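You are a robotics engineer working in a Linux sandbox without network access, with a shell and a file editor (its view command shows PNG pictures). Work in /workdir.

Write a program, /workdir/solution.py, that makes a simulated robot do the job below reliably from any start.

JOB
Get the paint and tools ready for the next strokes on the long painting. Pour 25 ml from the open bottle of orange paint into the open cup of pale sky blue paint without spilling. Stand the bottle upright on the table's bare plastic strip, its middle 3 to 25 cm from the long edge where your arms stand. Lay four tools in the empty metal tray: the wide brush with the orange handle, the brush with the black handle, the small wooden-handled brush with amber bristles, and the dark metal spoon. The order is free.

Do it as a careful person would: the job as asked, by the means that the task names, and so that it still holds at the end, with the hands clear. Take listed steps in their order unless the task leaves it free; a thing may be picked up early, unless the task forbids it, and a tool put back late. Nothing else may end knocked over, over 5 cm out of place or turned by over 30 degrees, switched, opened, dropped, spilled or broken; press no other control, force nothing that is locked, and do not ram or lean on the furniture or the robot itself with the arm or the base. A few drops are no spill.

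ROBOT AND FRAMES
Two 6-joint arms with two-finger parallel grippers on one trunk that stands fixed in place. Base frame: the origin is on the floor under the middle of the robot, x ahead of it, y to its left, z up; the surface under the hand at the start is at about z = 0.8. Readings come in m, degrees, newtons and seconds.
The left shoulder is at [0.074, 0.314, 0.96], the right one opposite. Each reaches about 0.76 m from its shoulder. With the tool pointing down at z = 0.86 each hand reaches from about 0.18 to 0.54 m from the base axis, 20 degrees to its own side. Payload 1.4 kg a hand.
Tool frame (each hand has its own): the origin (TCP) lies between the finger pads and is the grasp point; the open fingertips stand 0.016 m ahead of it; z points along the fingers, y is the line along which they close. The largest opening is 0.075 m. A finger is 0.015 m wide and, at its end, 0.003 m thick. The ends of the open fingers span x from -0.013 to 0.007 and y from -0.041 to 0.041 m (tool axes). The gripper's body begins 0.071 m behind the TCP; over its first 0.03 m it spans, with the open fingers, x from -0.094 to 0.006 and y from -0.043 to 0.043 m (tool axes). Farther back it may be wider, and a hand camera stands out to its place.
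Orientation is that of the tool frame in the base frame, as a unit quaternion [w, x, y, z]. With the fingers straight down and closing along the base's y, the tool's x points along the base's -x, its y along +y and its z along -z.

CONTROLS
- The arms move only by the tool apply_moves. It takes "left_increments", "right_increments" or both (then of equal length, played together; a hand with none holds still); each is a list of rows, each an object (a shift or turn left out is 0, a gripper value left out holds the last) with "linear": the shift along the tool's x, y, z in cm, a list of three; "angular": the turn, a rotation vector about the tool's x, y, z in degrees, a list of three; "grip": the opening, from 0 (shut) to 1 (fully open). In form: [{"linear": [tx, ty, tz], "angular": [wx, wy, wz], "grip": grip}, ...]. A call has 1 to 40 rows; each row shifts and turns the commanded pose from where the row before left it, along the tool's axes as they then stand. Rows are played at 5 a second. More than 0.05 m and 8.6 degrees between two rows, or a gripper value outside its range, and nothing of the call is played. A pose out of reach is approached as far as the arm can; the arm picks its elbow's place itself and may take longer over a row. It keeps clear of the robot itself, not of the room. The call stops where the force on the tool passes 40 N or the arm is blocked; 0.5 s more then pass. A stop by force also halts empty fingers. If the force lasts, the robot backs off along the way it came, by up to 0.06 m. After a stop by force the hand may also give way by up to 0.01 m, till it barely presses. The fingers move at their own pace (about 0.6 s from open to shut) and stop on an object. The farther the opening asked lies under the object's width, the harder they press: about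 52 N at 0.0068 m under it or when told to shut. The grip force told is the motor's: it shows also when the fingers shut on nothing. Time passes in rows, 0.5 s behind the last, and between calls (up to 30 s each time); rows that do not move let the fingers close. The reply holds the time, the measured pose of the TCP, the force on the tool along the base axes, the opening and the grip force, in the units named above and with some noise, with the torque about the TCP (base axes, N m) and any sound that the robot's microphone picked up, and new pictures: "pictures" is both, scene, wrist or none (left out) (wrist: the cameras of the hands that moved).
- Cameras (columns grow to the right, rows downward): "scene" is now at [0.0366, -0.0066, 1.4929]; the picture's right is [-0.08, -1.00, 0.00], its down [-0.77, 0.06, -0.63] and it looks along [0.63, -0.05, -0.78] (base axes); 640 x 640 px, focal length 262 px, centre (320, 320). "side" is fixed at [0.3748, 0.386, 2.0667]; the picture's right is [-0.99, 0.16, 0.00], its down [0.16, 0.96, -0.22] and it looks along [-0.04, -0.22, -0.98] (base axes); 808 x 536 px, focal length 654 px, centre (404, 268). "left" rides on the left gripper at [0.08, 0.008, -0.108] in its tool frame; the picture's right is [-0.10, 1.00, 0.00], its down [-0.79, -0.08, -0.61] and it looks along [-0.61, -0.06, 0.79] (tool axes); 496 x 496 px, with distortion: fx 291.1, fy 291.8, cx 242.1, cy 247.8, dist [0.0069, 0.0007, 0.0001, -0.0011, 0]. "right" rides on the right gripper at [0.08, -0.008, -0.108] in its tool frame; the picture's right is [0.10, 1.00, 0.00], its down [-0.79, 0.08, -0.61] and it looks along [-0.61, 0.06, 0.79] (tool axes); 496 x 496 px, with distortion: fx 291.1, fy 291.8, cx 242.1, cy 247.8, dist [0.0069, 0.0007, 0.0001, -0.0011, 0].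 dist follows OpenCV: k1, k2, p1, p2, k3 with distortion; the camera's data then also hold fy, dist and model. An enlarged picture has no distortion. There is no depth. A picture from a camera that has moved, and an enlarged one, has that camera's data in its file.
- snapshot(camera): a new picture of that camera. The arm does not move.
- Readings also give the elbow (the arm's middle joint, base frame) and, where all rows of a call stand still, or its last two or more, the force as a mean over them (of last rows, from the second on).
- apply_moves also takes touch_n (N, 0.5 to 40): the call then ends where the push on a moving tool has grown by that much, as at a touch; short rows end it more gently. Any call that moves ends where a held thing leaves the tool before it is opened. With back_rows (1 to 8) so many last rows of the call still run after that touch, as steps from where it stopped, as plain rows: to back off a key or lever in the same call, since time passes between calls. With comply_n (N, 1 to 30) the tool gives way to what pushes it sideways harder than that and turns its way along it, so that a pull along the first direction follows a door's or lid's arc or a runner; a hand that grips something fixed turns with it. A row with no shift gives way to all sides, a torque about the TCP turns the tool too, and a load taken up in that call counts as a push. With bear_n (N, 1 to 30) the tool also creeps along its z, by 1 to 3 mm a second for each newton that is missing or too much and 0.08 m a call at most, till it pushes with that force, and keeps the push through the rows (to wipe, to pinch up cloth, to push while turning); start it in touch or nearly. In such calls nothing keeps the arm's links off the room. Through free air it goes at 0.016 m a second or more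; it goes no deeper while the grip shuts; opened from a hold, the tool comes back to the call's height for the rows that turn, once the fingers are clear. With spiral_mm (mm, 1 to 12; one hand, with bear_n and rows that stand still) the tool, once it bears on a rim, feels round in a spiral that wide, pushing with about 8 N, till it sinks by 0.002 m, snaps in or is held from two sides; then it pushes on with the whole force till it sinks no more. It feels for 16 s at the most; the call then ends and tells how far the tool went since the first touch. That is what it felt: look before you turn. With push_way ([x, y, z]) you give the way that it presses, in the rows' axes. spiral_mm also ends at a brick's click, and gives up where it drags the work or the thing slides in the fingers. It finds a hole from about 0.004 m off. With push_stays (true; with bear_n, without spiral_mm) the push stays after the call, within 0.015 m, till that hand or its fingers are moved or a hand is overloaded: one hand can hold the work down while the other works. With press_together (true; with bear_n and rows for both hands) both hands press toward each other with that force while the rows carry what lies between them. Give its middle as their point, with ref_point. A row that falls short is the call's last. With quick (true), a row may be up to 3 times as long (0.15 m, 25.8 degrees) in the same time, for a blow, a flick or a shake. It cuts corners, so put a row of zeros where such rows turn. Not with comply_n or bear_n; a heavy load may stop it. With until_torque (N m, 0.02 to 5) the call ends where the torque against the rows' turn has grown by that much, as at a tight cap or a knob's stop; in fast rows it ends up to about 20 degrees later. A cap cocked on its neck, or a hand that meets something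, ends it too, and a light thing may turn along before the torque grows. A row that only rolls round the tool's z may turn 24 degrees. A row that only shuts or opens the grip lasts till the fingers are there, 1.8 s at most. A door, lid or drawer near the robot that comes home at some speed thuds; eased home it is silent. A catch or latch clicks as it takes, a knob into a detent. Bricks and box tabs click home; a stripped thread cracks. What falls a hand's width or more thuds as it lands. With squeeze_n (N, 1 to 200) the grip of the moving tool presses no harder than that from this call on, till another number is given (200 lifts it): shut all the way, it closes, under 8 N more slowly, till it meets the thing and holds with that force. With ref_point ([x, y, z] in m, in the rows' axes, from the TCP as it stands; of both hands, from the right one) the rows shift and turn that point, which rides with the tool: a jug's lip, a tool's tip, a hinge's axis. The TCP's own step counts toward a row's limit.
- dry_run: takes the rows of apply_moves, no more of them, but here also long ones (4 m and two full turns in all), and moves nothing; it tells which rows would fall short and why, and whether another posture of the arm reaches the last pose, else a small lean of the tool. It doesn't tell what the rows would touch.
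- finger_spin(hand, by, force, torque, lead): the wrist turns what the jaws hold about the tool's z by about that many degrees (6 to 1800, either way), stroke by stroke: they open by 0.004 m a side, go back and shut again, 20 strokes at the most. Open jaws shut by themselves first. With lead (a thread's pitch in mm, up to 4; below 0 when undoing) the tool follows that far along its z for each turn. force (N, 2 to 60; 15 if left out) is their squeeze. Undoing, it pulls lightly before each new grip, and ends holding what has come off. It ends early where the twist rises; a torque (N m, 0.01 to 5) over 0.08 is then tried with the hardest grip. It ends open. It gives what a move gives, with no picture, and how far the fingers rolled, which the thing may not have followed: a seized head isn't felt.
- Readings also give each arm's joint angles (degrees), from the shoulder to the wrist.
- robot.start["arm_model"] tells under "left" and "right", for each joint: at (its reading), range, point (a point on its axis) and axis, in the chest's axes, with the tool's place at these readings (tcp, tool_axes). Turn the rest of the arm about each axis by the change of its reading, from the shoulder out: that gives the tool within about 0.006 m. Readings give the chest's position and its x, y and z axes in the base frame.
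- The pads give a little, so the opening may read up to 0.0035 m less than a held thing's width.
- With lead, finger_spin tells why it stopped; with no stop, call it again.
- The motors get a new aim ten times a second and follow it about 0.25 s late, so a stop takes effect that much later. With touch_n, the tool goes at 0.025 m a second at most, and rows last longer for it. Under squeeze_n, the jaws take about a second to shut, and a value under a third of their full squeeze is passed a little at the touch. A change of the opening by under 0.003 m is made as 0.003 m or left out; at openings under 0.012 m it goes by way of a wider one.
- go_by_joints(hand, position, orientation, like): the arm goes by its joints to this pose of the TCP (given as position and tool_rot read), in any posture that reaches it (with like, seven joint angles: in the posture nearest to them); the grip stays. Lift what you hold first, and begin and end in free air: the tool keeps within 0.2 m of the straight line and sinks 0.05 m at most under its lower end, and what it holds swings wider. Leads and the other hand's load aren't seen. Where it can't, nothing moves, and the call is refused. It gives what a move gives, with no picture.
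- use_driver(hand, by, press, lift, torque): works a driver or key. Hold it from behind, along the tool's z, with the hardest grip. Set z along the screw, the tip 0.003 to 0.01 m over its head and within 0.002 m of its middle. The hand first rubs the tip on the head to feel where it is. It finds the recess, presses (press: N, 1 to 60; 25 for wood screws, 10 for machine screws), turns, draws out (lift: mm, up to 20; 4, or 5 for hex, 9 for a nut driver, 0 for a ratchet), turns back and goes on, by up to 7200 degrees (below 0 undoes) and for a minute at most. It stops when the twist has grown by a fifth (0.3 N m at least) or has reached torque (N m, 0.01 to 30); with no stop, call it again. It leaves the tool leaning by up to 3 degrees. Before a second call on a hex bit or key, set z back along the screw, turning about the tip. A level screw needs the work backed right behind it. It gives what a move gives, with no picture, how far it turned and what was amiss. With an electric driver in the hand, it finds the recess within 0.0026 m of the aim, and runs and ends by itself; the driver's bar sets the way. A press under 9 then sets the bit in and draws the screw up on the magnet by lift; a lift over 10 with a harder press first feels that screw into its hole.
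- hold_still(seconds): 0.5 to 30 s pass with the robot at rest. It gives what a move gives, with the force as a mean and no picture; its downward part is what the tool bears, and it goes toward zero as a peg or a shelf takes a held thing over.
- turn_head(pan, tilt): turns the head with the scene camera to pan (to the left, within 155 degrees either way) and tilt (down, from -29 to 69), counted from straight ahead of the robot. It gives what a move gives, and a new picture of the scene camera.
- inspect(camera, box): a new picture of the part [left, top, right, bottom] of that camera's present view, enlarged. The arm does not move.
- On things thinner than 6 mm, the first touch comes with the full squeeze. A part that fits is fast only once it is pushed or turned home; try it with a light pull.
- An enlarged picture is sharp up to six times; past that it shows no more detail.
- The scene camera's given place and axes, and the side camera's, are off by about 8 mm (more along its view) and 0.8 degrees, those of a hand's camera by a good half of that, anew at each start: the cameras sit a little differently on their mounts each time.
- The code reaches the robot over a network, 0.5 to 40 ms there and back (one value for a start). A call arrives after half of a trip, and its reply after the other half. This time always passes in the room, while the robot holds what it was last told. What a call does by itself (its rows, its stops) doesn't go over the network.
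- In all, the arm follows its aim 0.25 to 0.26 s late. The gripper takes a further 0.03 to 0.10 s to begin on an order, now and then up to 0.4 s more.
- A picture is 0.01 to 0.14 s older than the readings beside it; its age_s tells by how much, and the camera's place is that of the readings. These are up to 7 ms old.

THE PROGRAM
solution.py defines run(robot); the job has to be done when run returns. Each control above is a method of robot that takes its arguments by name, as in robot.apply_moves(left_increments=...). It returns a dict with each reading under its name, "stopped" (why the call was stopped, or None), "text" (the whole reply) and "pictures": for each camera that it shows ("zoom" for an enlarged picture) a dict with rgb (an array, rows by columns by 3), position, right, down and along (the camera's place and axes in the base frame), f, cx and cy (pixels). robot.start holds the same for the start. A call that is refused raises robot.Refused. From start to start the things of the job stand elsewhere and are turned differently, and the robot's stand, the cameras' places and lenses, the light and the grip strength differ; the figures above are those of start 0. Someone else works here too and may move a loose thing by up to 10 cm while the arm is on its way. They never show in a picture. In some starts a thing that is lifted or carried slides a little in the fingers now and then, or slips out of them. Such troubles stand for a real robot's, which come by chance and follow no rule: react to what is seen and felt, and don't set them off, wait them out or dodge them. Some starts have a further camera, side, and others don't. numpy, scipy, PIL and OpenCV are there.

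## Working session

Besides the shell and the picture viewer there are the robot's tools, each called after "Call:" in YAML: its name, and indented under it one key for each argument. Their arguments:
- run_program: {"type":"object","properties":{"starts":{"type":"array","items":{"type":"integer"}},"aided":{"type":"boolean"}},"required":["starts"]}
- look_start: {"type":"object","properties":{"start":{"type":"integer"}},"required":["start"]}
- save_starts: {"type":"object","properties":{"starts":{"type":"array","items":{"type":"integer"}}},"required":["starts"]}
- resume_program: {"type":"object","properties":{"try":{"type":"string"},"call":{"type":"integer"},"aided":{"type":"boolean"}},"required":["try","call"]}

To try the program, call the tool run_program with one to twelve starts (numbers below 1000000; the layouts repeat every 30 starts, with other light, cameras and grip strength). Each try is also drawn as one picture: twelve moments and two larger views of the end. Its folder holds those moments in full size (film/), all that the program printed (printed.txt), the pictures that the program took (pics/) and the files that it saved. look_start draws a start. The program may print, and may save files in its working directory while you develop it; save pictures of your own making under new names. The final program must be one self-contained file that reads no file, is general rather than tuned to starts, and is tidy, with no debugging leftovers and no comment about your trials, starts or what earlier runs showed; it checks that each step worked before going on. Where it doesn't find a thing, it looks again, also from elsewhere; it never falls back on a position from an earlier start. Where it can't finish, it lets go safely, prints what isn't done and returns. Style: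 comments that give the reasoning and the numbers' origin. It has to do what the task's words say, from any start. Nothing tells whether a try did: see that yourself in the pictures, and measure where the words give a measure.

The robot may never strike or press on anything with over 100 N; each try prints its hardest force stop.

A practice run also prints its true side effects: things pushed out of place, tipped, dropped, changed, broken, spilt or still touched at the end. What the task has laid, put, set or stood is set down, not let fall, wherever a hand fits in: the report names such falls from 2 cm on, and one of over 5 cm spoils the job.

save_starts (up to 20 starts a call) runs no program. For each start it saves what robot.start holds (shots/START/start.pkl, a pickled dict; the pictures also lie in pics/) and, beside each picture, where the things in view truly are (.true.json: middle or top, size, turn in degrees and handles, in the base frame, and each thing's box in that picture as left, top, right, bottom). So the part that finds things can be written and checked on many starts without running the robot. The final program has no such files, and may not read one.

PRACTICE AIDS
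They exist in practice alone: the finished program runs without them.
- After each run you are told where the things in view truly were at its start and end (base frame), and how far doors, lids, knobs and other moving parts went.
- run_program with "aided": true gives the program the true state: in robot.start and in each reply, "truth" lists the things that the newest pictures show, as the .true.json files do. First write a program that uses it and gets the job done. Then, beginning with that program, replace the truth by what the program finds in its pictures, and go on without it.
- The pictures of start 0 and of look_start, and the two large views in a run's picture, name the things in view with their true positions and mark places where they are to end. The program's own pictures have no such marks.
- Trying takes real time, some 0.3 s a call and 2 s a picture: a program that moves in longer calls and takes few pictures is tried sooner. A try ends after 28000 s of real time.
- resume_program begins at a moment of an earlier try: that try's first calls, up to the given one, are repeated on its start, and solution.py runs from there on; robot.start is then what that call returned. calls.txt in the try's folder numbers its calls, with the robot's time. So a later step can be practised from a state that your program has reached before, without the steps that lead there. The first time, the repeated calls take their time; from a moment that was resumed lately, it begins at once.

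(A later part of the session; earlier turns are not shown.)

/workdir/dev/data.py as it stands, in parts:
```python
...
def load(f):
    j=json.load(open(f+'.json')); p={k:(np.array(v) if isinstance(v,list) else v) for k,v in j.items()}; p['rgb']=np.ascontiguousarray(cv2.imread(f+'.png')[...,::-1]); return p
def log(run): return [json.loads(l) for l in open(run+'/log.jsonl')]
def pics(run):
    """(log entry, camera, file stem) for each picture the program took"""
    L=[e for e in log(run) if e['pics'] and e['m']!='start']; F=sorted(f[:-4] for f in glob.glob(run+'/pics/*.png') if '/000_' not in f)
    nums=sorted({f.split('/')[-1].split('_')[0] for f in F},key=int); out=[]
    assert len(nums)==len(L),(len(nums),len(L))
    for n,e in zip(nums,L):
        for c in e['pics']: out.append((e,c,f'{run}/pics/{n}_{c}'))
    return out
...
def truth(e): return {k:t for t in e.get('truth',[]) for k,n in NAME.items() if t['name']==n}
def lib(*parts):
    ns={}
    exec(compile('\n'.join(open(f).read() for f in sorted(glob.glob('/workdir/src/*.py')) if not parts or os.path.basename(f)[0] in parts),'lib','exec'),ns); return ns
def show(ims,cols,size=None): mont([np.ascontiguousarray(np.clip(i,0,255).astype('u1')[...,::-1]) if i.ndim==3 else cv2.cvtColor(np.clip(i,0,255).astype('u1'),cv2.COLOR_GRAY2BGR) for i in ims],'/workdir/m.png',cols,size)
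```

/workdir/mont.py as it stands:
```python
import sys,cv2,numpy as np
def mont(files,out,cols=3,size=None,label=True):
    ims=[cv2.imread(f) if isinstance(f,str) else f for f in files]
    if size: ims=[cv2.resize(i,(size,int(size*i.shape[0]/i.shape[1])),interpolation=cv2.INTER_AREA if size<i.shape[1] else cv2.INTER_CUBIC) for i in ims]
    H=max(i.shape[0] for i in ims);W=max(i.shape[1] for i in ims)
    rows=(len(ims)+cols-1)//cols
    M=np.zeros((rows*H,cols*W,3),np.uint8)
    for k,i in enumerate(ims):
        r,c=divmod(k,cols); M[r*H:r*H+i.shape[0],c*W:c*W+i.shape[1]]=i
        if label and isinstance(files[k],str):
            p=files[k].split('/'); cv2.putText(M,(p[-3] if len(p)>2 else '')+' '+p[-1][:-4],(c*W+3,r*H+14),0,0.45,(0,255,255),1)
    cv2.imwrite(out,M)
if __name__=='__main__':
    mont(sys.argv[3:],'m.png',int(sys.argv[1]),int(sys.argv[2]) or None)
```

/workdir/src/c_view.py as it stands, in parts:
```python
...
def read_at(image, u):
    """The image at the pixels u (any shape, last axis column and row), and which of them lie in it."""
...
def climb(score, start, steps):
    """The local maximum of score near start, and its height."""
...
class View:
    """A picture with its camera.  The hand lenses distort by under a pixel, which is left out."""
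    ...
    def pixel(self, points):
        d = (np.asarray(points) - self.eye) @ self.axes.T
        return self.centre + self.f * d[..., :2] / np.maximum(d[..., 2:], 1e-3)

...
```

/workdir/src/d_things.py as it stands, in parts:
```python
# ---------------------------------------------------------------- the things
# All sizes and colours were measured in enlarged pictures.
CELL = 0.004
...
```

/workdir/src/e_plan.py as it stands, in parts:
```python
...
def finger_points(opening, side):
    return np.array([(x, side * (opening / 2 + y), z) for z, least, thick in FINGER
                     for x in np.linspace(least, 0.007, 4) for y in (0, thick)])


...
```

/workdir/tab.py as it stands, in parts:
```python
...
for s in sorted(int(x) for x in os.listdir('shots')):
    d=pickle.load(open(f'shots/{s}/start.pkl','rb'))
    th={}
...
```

View /workdir/runs/022_start19/film.png

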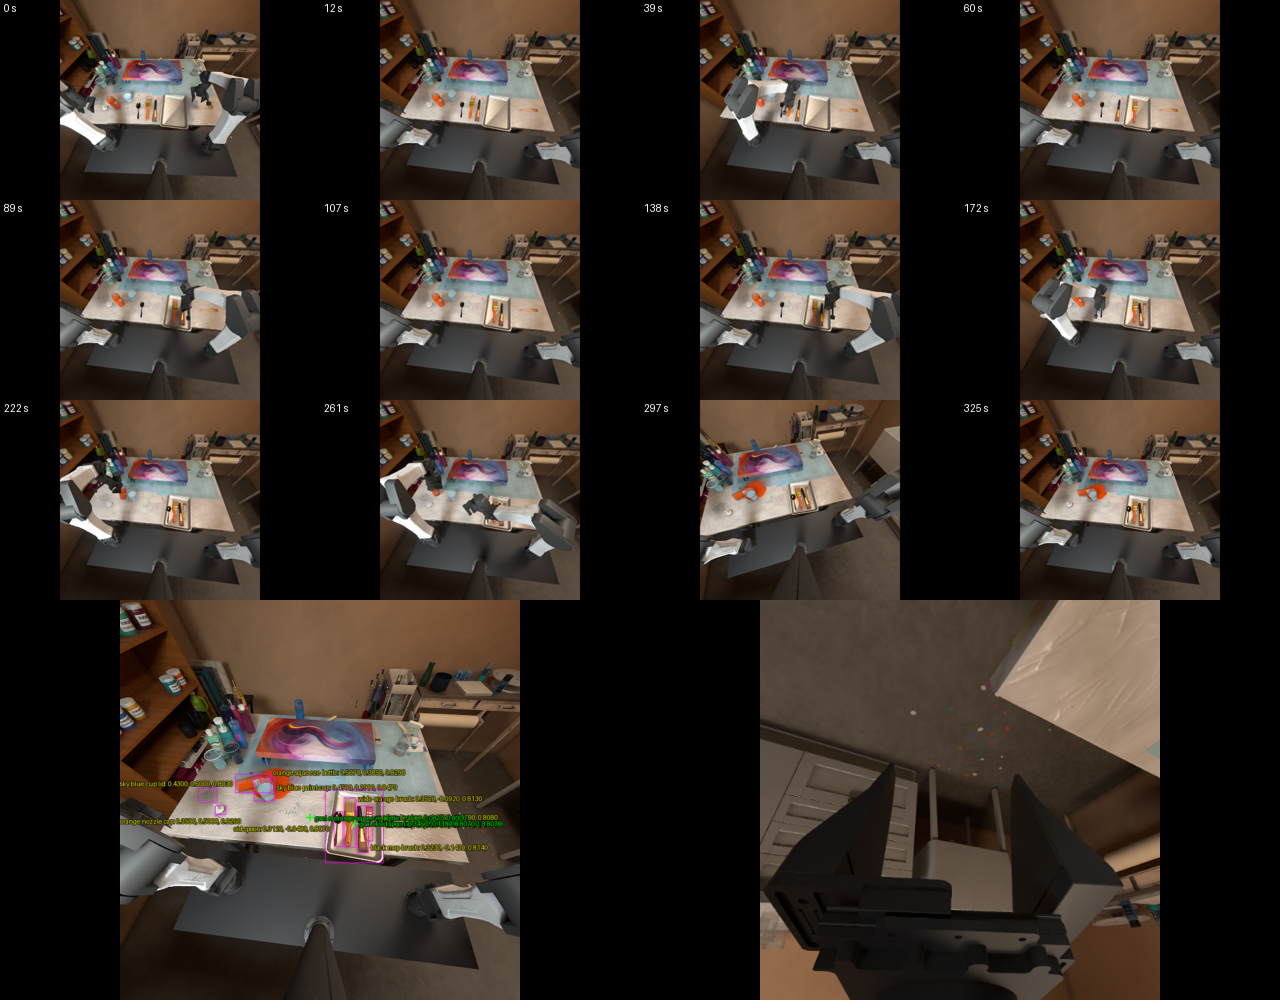

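```bash
cd /workdir && cat > /tmp/w1.py <<'E'
from data import *
from scipy.spatial.transform import Rotation
run=sys.argv[1]; a,b=int(sys.argv[2]),int(sys.argv[3]); h=sys.argv[4]; name=sys.argv[5]
for e in log(run):
    if a<=e['n']<=b:
        t=truth(e).get(name); s=''
        if h+'_position' in e:
            w,x,y,z=e[h+'_tool_rot']; R=Rotation.from_quat([x,y,z,w]).as_matrix()
            s='%.1f p%s z%s w%.4f g%.0f F%s'%(e['time'],np.array(e[h+'_position']),np.round(R[:,2],2),e[h+'_grip_width'],e[h+'_grip_force'],np.round(e[h+'_force']))
        print(e['n'],e['m'][:5],e['tag'][:8],s,e.get('stopped') or '',t and (t['centre'],t['yaw'],t.get('tilt')) or '',e.get('sound',''))
E
./py /tmp/w1.py runs/022_start19 177 204 left bottle; ./py /tmp/w1.py runs/022_start19 280 293 left bottle | grep apply; cat > /tmp/v5.py <<'E'
from data import *
run=sys.argv[1]; P=pics(run); N=[int(x) for x in sys.argv[2].split(',')]
F=[f+'.png' for e,c,f in P if e['n'] in N]
mont(F,'m.png',int(sys.argv[3]),int(sys.argv[4]))
E
./py /tmp/v5.py runs/022_start19 180,183,194,202 4 450
```

```text
177 snaps b0   ([0.37, 0.399, 0.879], 11.0, 0) 
178 inspe b0   ([0.37, 0.399, 0.879], 11.0, 0) 
179 snaps take bot   ([0.37, 0.399, 0.879], 11.0, 0) 
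180 apply take bot 208.5 p[0.3248 0.4242 0.9008] z[ 0.89 -0.21 -0.41] w0.0746 g0 F[-1.  2.  2.]  ([0.37, 0.399, 0.879], 11.0, 0) 
181 apply take bot 209.2 p[0.324  0.4255 0.8983] z[ 0.89 -0.21 -0.42] w0.0746 g0 F[-2. -4. -1.]  ([0.37, 0.399, 0.879], 11.0, 0) 
182 apply take bot 209.9 p[0.3254 0.4272 0.9003] z[ 0.89 -0.21 -0.42] w0.0746 g0 F[ 0. -4. -1.]  ([0.37, 0.399, 0.879], 11.0, 0) 
183 snaps take bot   ([0.37, 0.399, 0.879], 11.0, 0) 
184 apply take bot 210.7 p[0.3205 0.4303 0.8992] z[ 0.88 -0.2  -0.42] w0.0746 g0 F[ 0. -2. -2.]  ([0.37, 0.399, 0.879], 11.0, 0) 
185 apply take bot 212.2 p[0.3641 0.4188 0.8969] z[ 0.91 -0.23 -0.36] w0.0746 g0 F[-2. -1.  3.]  ([0.389, 0.401, 0.879], 36.0, 0) 
186 apply take bot 213.0 p[0.3646 0.4201 0.8957] z[ 0.91 -0.22 -0.35] w0.0746 g0 F[-1.  0.  2.]  ([0.39, 0.401, 0.879], 37.0, 0) 
187 apply take bot 214.5 p[0.3641 0.4207 0.895 ] z[ 0.91 -0.22 -0.35] w0.0530 g35 F[-1.  1.  2.]  ([0.395, 0.409, 0.879], 41.0, 0) 
188 apply take bot 215.8 p[0.3551 0.4163 0.9146] z[ 0.89 -0.21 -0.4 ] w0.0530 g35 F[ 1. -0. -6.]  ([0.385, 0.406, 0.897], 42.0, 4) 
189 apply  221.7 p[0.4168 0.377  0.9674] z[ 0.38 -0.35 -0.85] w0.0512 g34 F[-6. -3. -6.]  ([0.428, 0.368, 0.909], -4.0, 18) 
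190 apply align 40 222.4 p[0.4168 0.3769 0.9675] z[ 0.38 -0.35 -0.85] w0.0512 g33 F[-3. -2. -4.]  ([0.428, 0.368, 0.909], -4.0, 18) 
191 apply align 40 223.2 p[0.4235 0.3761 0.9744] z[ 0.4  -0.35 -0.85] w0.0512 g34 F[-6. -2. -6.]  ([0.436, 0.368, 0.916], -5.0, 19) 
192 apply align 40 223.9 p[0.4239 0.3763 0.9749] z[ 0.4  -0.35 -0.85] w0.0512 g34 F[-2.  1. -3.]  ([0.436, 0.368, 0.916], -5.0, 19) 
193 apply align 40 224.6 p[0.4258 0.3766 0.976 ] z[ 0.41 -0.35 -0.84] w0.0512 g34 F[ 3.  2. -2.]  ([0.439, 0.368, 0.917], -5.0, 19) 
194 inspe align 40   ([0.439, 0.368, 0.917], -5.0, 19) 
195 apply obs 231.2 p[0.4256 0.3764 0.9759] z[ 0.41 -0.35 -0.84] w0.0512 g33 F[ 4.  3. -0.]  ([0.439, 0.368, 0.917], -5.0, 19) 
196 hold_ obs 232.8 p[0.4256 0.3763 0.9759] z[ 0.41 -0.35 -0.84] w0.0512 g34 F[ 3.  2. -2.]  ([0.439, 0.368, 0.917], -5.0, 19) 
197 snaps obs   ([0.439, 0.368, 0.917], -5.0, 19) 
198 inspe obs   ([0.439, 0.368, 0.917], -5.0, 19) 
199 inspe obs   ([0.439, 0.368, 0.917], -5.0, 19) 
200 apply align 52 235.3 p[0.4259 0.4131 0.9906] z[ 0.38 -0.19 -0.91] w0.0499 g32 F[-4. -2. -5.]  ([0.441, 0.404, 0.929], -8.0, 21) 
201 apply align 52 236.1 p[0.4248 0.4181 0.9899] z[ 0.37 -0.18 -0.91] w0.0499 g32 F[-7. -3. -7.]  ([0.439, 0.41, 0.929], -8.0, 21) 
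202 inspe align 52   ([0.439, 0.41, 0.928], -8.0, 21) 
203 apply after 237.1 p[0.4214 0.4272 0.9896] z[ 0.36 -0.16 -0.92] w0.0499 g32 F[-6. -3. -7.]  ([0.435, 0.42, 0.928], -8.0, 22) 
204 apply pour 237.8 p[0.4214 0.4273 0.9897] z[ 0.37 -0.15 -0.92] w0.0499 g32 F[-4. -2. -5.]  ([0.435, 0.42, 0.928], -8.0, 22) 
280 apply pour 267.5 p[0.4224 0.4335 0.9877] z[ 0.26  0.3  -0.92] w0.0481 g31 F[-3.  0. -4.]  ([0.441, 0.433, 0.922], -17.0, 27) 
282 apply pour 268.2 p[0.4223 0.4334 0.9881] z[ 0.26  0.31 -0.92] w0.0481 g30 F[-1.  1. -3.]  ([0.441, 0.433, 0.922], -17.0, 27) 
284 apply pour 269.0 p[0.4218 0.4327 0.9886] z[ 0.25  0.32 -0.91] w0.0481 g31 F[ 1.  0. -3.]  ([0.44, 0.433, 0.923], -17.0, 28) 
286 apply pour 269.7 p[0.4218 0.4323 0.9884] z[ 0.25  0.33 -0.91] w0.0481 g31 F[-4.  0. -5.]  ([0.441, 0.432, 0.922], -17.0, 28) 
288 apply pour 270.5 p[0.4216 0.4331 0.989 ] z[ 0.25  0.33 -0.91] w0.0481 g31 F[-4. -1. -4.]  ([0.44, 0.433, 0.923], -17.0, 28) 
290 apply pour 271.7 p[0.422  0.4327 0.9907] z[ 0.25  0.35 -0.9 ] w0.0481 g35 F[-3.  0. -4.]  ([0.441, 0.434, 0.925], -18.0, 28) 
292 apply pour 273.2 p[0.4269 0.4367 0.9995] z[ 0.27  0.38 -0.89] w0.0068 g0 F[1. 0. 0.] stopped in row 1 (left hand): the held thing left the tool; the commanded pose is now the measured one ([0.507, 0.385, 0.829], -157.0, 91) 
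293 apply  274.9 p[0.4225 0.4186 1.0088] z[ 0.41 -0.34 -0.84] w0.0000 g8 F[-6. -3. -4.]  ([0.507, 0.385, 0.829], -157.0, 91) 
```

View /workdir/m.png

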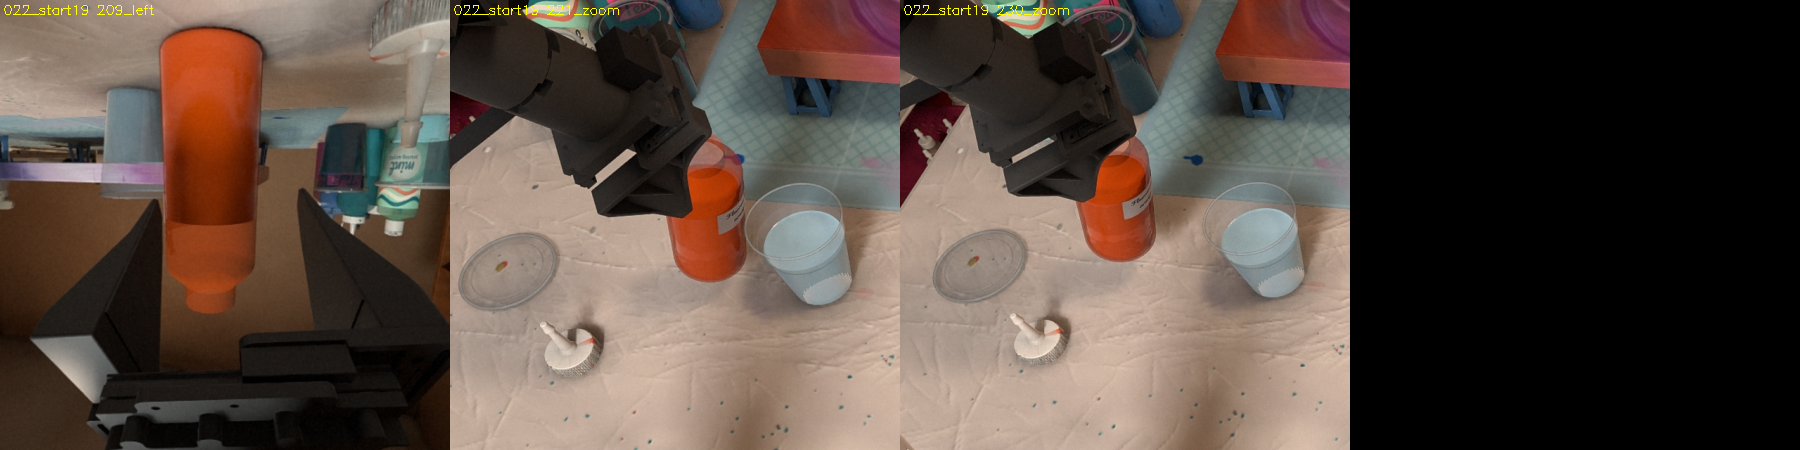

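```bash
cd /workdir && cat > /tmp/f1.py <<'E'
from data import *
globals().update(lib())
ims=[]
for run in sorted(glob.glob('runs/022*')):
    L=log(run); e=L[0]
    for h in ('left','right'):
        p=load(run+'/pics/000_'+h); v=View(p); w,x,y,z=e[h+'_tool_rot']; R=Rotation.from_quat([x,y,z,w]).as_matrix(); P0=np.array(e[h+'_position'])
        im=cv2.resize(v.rgb,None,fx=2,fy=2)
        for s in (1,-1):
            for u in v.pixel(finger_points(e[h+'_grip_width'],s)@R.T+P0): cv2.circle(im,tuple((2*u+0.5).astype(int)),3,(0,255,0),-1)
        im=im[330:800,150:850].copy(); cv2.putText(im,run[9:]+h,(5,25),0,0.9,(255,255,0),2); ims.append(im)
show(ims,4,450)
E
./py /tmp/f1.py
```

```text
(no output)
```

View /workdir/m.png

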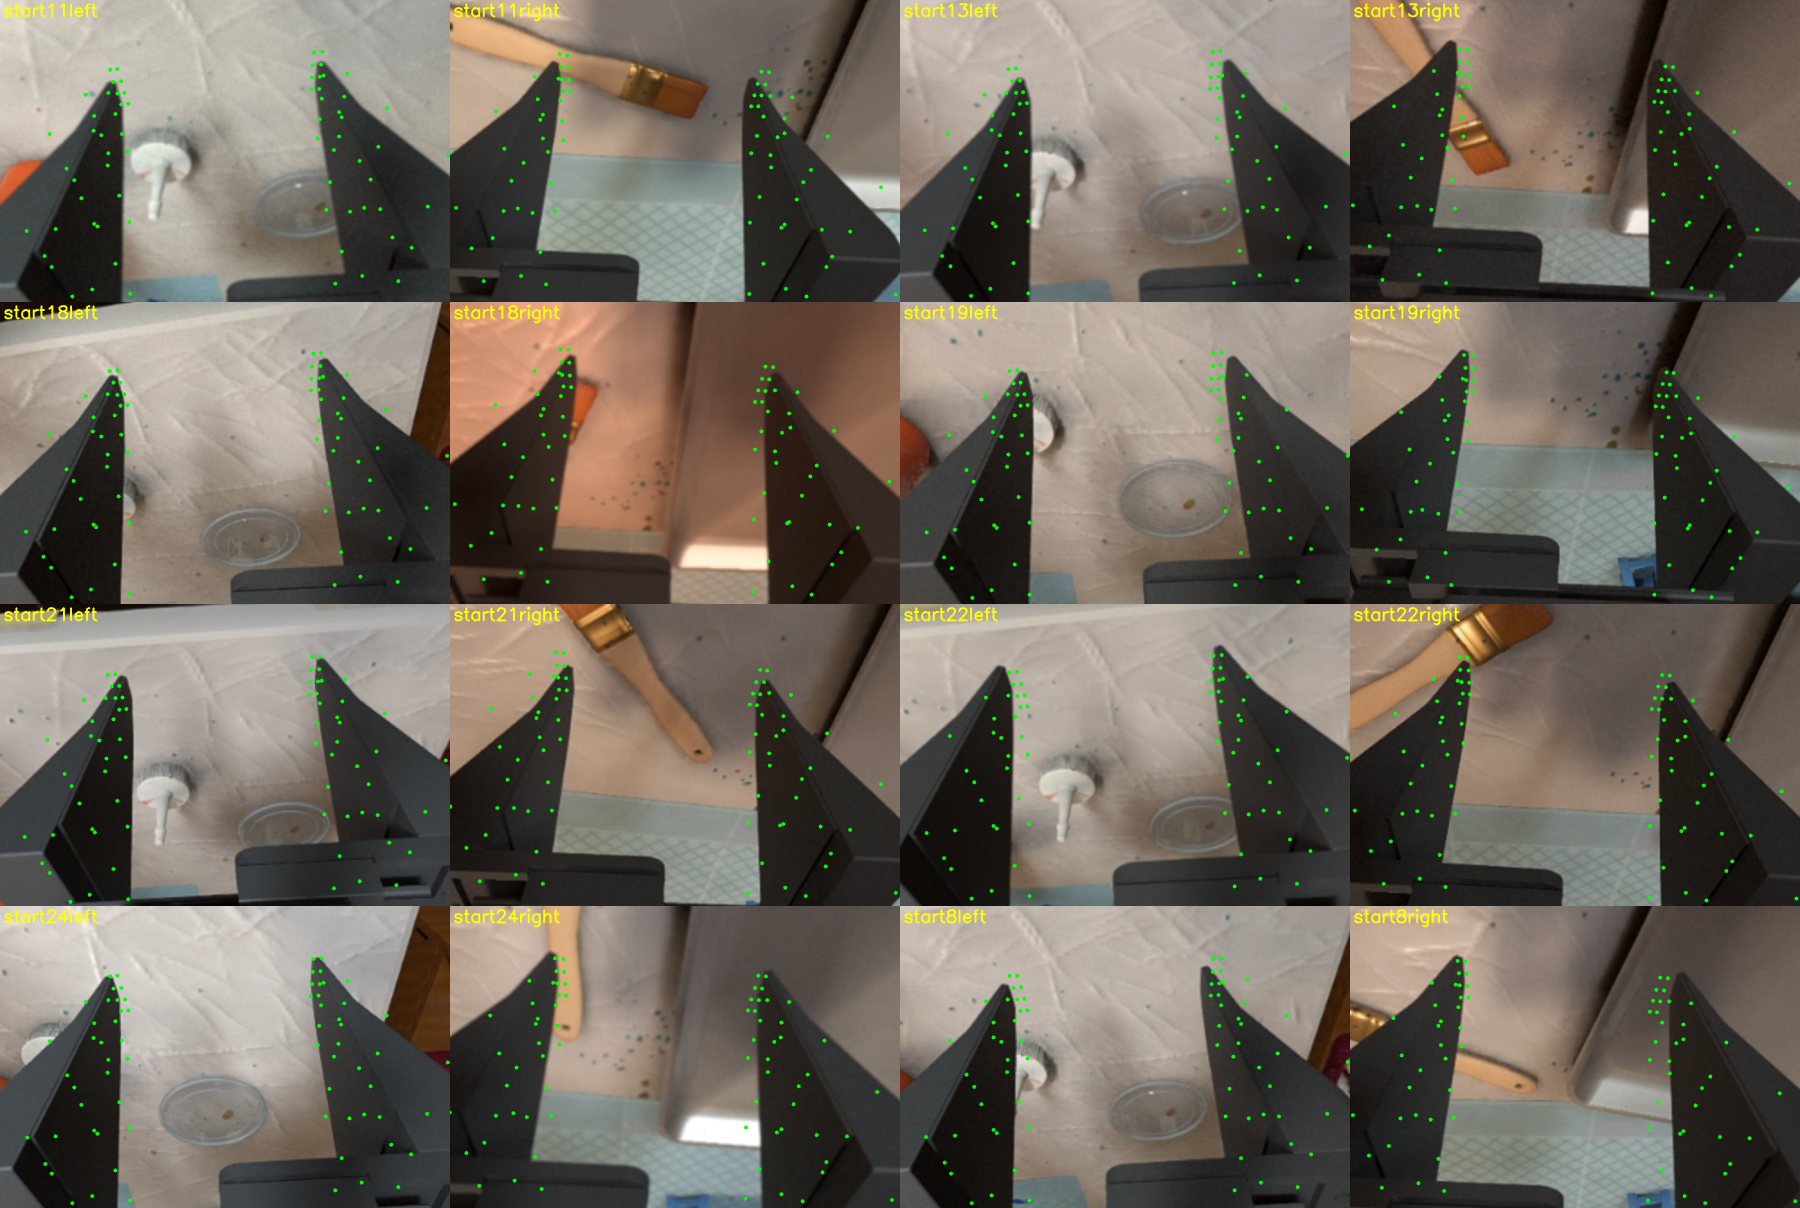

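```bash
cd /workdir && cat > /tmp/f2.py <<'E'
from data import *
import pickle
globals().update(lib())
D=[]
for s in range(40):
    st=pickle.load(open(f'shots/{s}/start.pkl','rb'))
    for h in ('left','right'):
        w,x,y,z=st[h+'_tool_rot']; R=Rotation.from_quat([x,y,z,w]).as_matrix(); D.append((View(st['pictures'][h]),np.array(st[h+'_position']),R,st[h+'_grip_width'],h))
def edge_pts(m):
    # polyline round the tip in (x, y beyond the pad, z)
    return m.reshape(-1,3)
M=np.array([(-0.040,0,-0.020),(-0.022,0,0.0),(-0.010,0,0.014),(0.003,0,0.016),(0.004,0.003,0.016),(0.005,0.008,0.0),(0.005,0.014,-0.02)])
def sample(M,n=5):
    t=(np.arange(n)+0.5)/n
    return np.concatenate([a+(b-a)*t[:,None] for a,b in zip(M,M[1:])]),np.concatenate([np.tile(b-a,(n,1)) for a,b in zip(M,M[1:])])
def prof(d,M,shift,offs):
    v,p,R,w,h=d; P,T=sample(M); out=[]
    for s in (1,-1):
        Q=(P+[0,w/2,0])*[1,s,1]-shift; u=v.pixel(Q@R.T+p); t=v.pixel((Q+T*[1,s,1]*0.01)@R.T+p)-u; t/=np.linalg.norm(t,axis=1,keepdims=True); n=s*np.column_stack([t[:,1],-t[:,0]])
        out.append(read_at(v.tones,u[None]+np.asarray(offs)[:,None,None]*n)[0][...,0])
    return np.concatenate(out,1)
def sc(d,M,shift,g):
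    a=prof(d,M,shift,[-g,g]); return np.tanh((a[1]-a[0])/0.5).mean()
def fit(d,M):
    x=np.zeros(3)
    for g in (10,4,1.5): x,s=climb(lambda x:sc(d,M,x,g),x,np.full(3,g*0.0005))
    return x,s
for it in range(4):
    F=[fit(d,M) for d in D]; X=np.array([f[0] for f in F]); S=np.array([f[1] for f in F]); print('mean',X.mean(0)*1000,X[::2].mean(0)*1000,'sd',X.std(0)*1000,np.abs(X).max(0)*1000,np.sort(S)[[0,1,2,40]])
    X=X-X.mean(0)*[0,0,0]
    free=[(0,0),(1,0),(2,0),(3,0),(4,0),(4,1),(5,1),(6,1)]
    def mk(z):
        m=M.copy()
        for (i,j),q in zip(free,z): m[i,j]+=q
        return m
    X0=X-X.mean(0)*[1,0,1]
    z=np.zeros(len(free))
    for g in (3,1.5): z,s=climb(lambda z:np.mean([sc(d,mk(z),x,g) for d,x in zip(D[::3],X0[::3])]),z,np.full(len(free),0.0015))
    M=mk(z); print(s,np.round(M*1000,1).tolist())
ims=[]
for d,f in list(zip(D,[fit(d,M) for d in D[:6]])):
    v,p,R,w,h=d; im=cv2.resize(v.rgb,None,fx=3,fy=3)
    for s in (1,-1):
        for u in v.pixel(((sample(M)[0]+[0,w/2,0])*[1,s,1]-f[0])@R.T+p): cv2.circle(im,tuple((3*u+1).astype(int)),2,(0,255,0),-1)
    ims.append(im[560:1000,300:1200])
show(ims,2,900)
E
time ./py /tmp/f2.py
```

```text
mean [-0.2796  0.6351  2.9361] [-0.3042  0.9691  3.0763] sd [4.6684 2.7787 5.4085] [15.2035  7.2418 14.8556] [0.3525 0.3924 0.4053 0.4989]
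0.6417439579963684 [[-31.9, 0.0, -20.0], [-19.0, 0.0, 0.0], [-7.7, 0.0, 14.0], [-7.1, 0.0, 16.0], [8.9, 0.4, 16.0], [5.0, 7.0, 0.0], [5.0, 13.0, -20.0]]
mean [1.649  0.7214 1.6049] [1.5424 0.9328 2.1174] sd [4.5007 2.6867 5.2047] [18.7465  7.4225 14.5181] [0.3969 0.4237 0.4418 0.7544]
0.712314248085022 [[-32.0, 0.0, -20.0], [-19.5, 0.0, 0.0], [-7.9, 0.0, 14.0], [-6.9, 0.0, 16.0], [6.0, 1.1, 16.0], [5.0, 5.5, 0.0], [5.0, 10.1, -20.0]]
mean [-0.3367  0.6696 -0.1509] [-0.4718  0.8546  0.466 ] sd [4.7418 2.7035 5.2032] [16.3265  7.4589 16.0655] [0.3504 0.4179 0.4931 0.7679]
0.7197110056877136 [[-32.0, 0.0, -20.0], [-19.3, 0.0, 0.0], [-7.8, 0.0, 14.0], [-6.9, 0.0, 16.0], [6.4, 0.9, 16.0], [5.0, 5.7, 0.0], [5.0, 10.7, -20.0]]
mean [0.2868 0.6867 0.3302] [0.1367 0.8546 1.0784] sd [5.02   2.7161 5.3618] [17.4054  7.4484 13.399 ] [0.3518 0.3814 0.3963 0.7643]
0.7103103399276733 [[-32.0, 0.0, -20.0], [-19.5, 0.0, 0.0], [-7.8, 0.0, 14.0], [-6.9, 0.0, 16.0], [5.9, 1.1, 16.0], [5.0, 5.5, 0.0], [5.0, 10.2, -20.0]]
real	0m27.749s
user	0m27.589s
sys	0m0.324s
```

View /workdir/m.png

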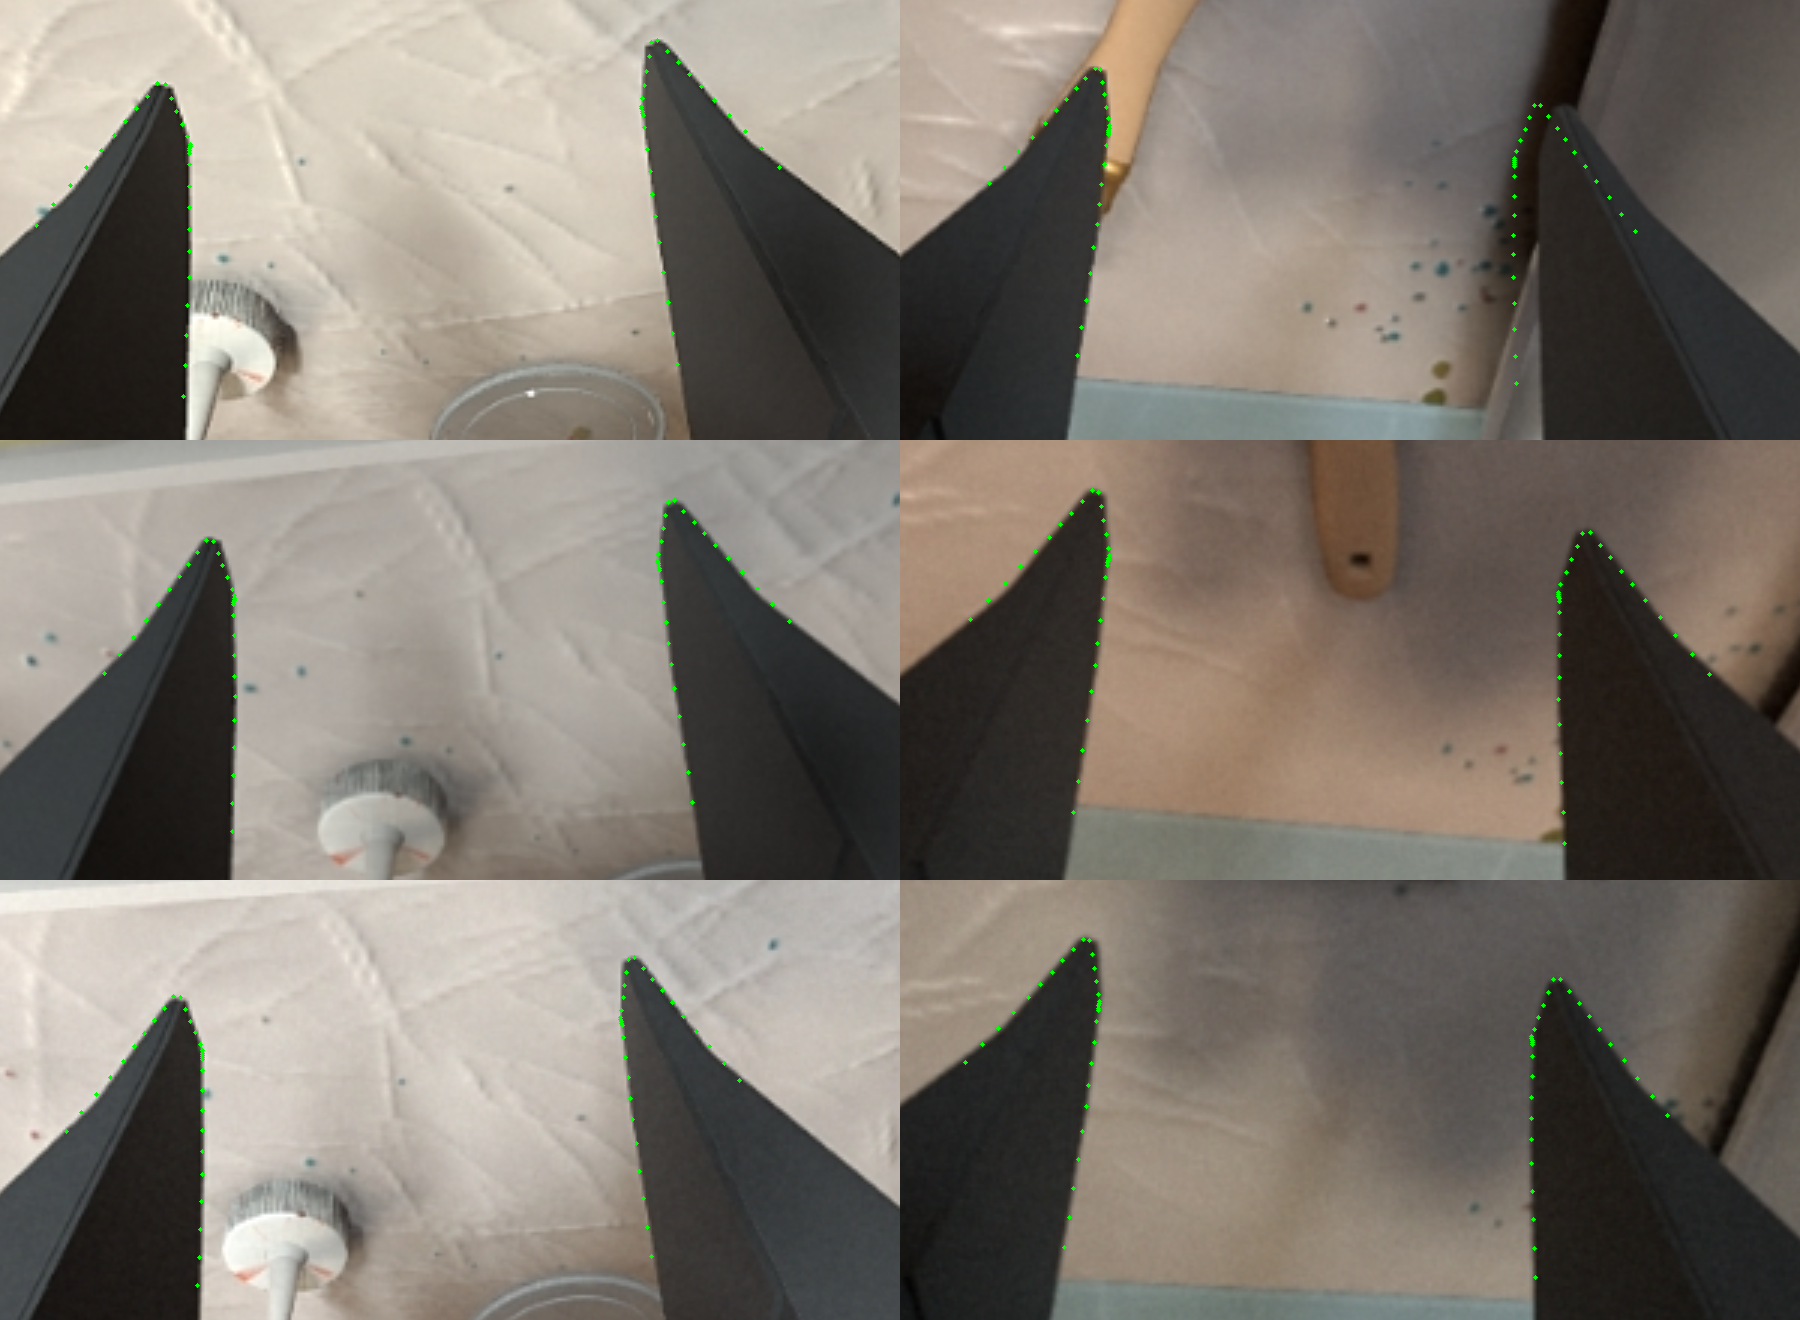

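```bash
cd /workdir && ./py /tmp/w1.py runs/022_start18 10 23 right wide; grep -h "taken 0.05" runs/02[12]*/notes.txt; cat > /tmp/v6.py <<'E'
from data import *
F=[]
for a in sys.argv[3:]:
    run,N=a.split(':'); N=[int(x) for x in N.split(',')]
    F+=[f+'.png' for e,c,f in pics('runs/'+run) if e['n'] in N]
mont(F,'m.png',int(sys.argv[1]),int(sys.argv[2]))
E
./py /tmp/v6.py 4 450 022_start18:11,13 022_start8:99,147 022_start11:91,94,140,142
```

```text
10 apply take wid 25.9 p[0.4    0.0404 0.9028] z[ 0.31  0.02 -0.95] w0.0750 g0 F[-8. -8. -2.]  ([0.449, 0.049, 0.809], 4.0, 2) 
11 snaps take wid   ([0.449, 0.049, 0.809], 4.0, 2) 
12 apply take wid 27.3 p[0.4189 0.0504 0.853 ] z[ 0.19  0.01 -0.98] w0.0461 g0 F[-8. -9. -1.]  ([0.449, 0.049, 0.809], 4.0, 2) 
13 snaps take wid   ([0.449, 0.049, 0.809], 4.0, 2) 
14 apply take wid 28.1 p[0.4208 0.0514 0.8527] z[ 0.18  0.01 -0.98] w0.0461 g0 F[-9. -7. -2.]  ([0.449, 0.049, 0.809], 4.0, 2) 
15 apply take wid 28.9 p[0.4193 0.0509 0.8515] z[ 0.18  0.01 -0.98] w0.0461 g0 F[3. 4. 1.]  ([0.449, 0.049, 0.809], 4.0, 2) 
16 apply take wid 29.6 p[0.4181 0.0484 0.848 ] z[ 0.17  0.   -0.99] w0.0461 g0 F[8. 8. 1.]  ([0.449, 0.049, 0.809], 4.0, 2) 
17 apply take wid 30.4 p[0.4165 0.0475 0.8457] z[ 0.16  0.   -0.99] w0.0461 g0 F[5. 6. 1.]  ([0.449, 0.049, 0.809], 4.0, 2) 
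18 apply take wid 31.1 p[0.4166 0.047  0.8365] z[ 0.16  0.01 -0.99] w0.0461 g0 F[6. 8. 1.]  ([0.449, 0.049, 0.809], 4.0, 2) 
19 apply take wid 31.9 p[0.417  0.0479 0.8362] z[ 0.17  0.01 -0.99] w0.0461 g0 F[2. 2. 1.]  ([0.449, 0.049, 0.809], 4.0, 2) 
20 apply take wid 32.6 p[0.4189 0.0493 0.8357] z[ 0.17  0.01 -0.99] w0.0461 g0 F[3. 4. 2.]  ([0.449, 0.049, 0.809], 4.0, 2) 
21 apply take wid 33.3 p[0.4177 0.048  0.8355] z[ 0.17  0.01 -0.99] w0.0461 g0 F[-3. -2. -1.]  ([0.449, 0.049, 0.809], 4.0, 2) 
22 apply take wid 34.3 p[0.4181 0.0479 0.8363] z[ 0.17  0.01 -0.99] w0.0000 g39 F[-4. -3. -2.]  ([0.449, 0.049, 0.809], 4.0, 2) 
23 apply take wid 36.3 p[0.4176 0.0483 0.8361] z[ 0.17  0.01 -0.99] w0.0464 g0 F[ 0. -0. -1.]  ([0.449, 0.049, 0.809], 4.0, 2) 
 286.7 #230   taken 0.057 69 [-3.487 -4.828  7.801]
 225.5 #196   taken 0.057 69 [-2.739  3.753 -8.894]
 238.7 #199   taken 0.057 69 [  3.059 -36.61    4.016]
 236.6 #197   taken 0.059 69 [-18.094   5.947  -1.653]
 215.8 #188   taken 0.053 69 [-13.392  25.001   9.17 ]
 225.1 #191   taken 0.057 69 [-14.549 -21.521  -9.38 ]
 222.7 #203   taken 0.057 69 [-16.073 -15.57   -4.254]
```

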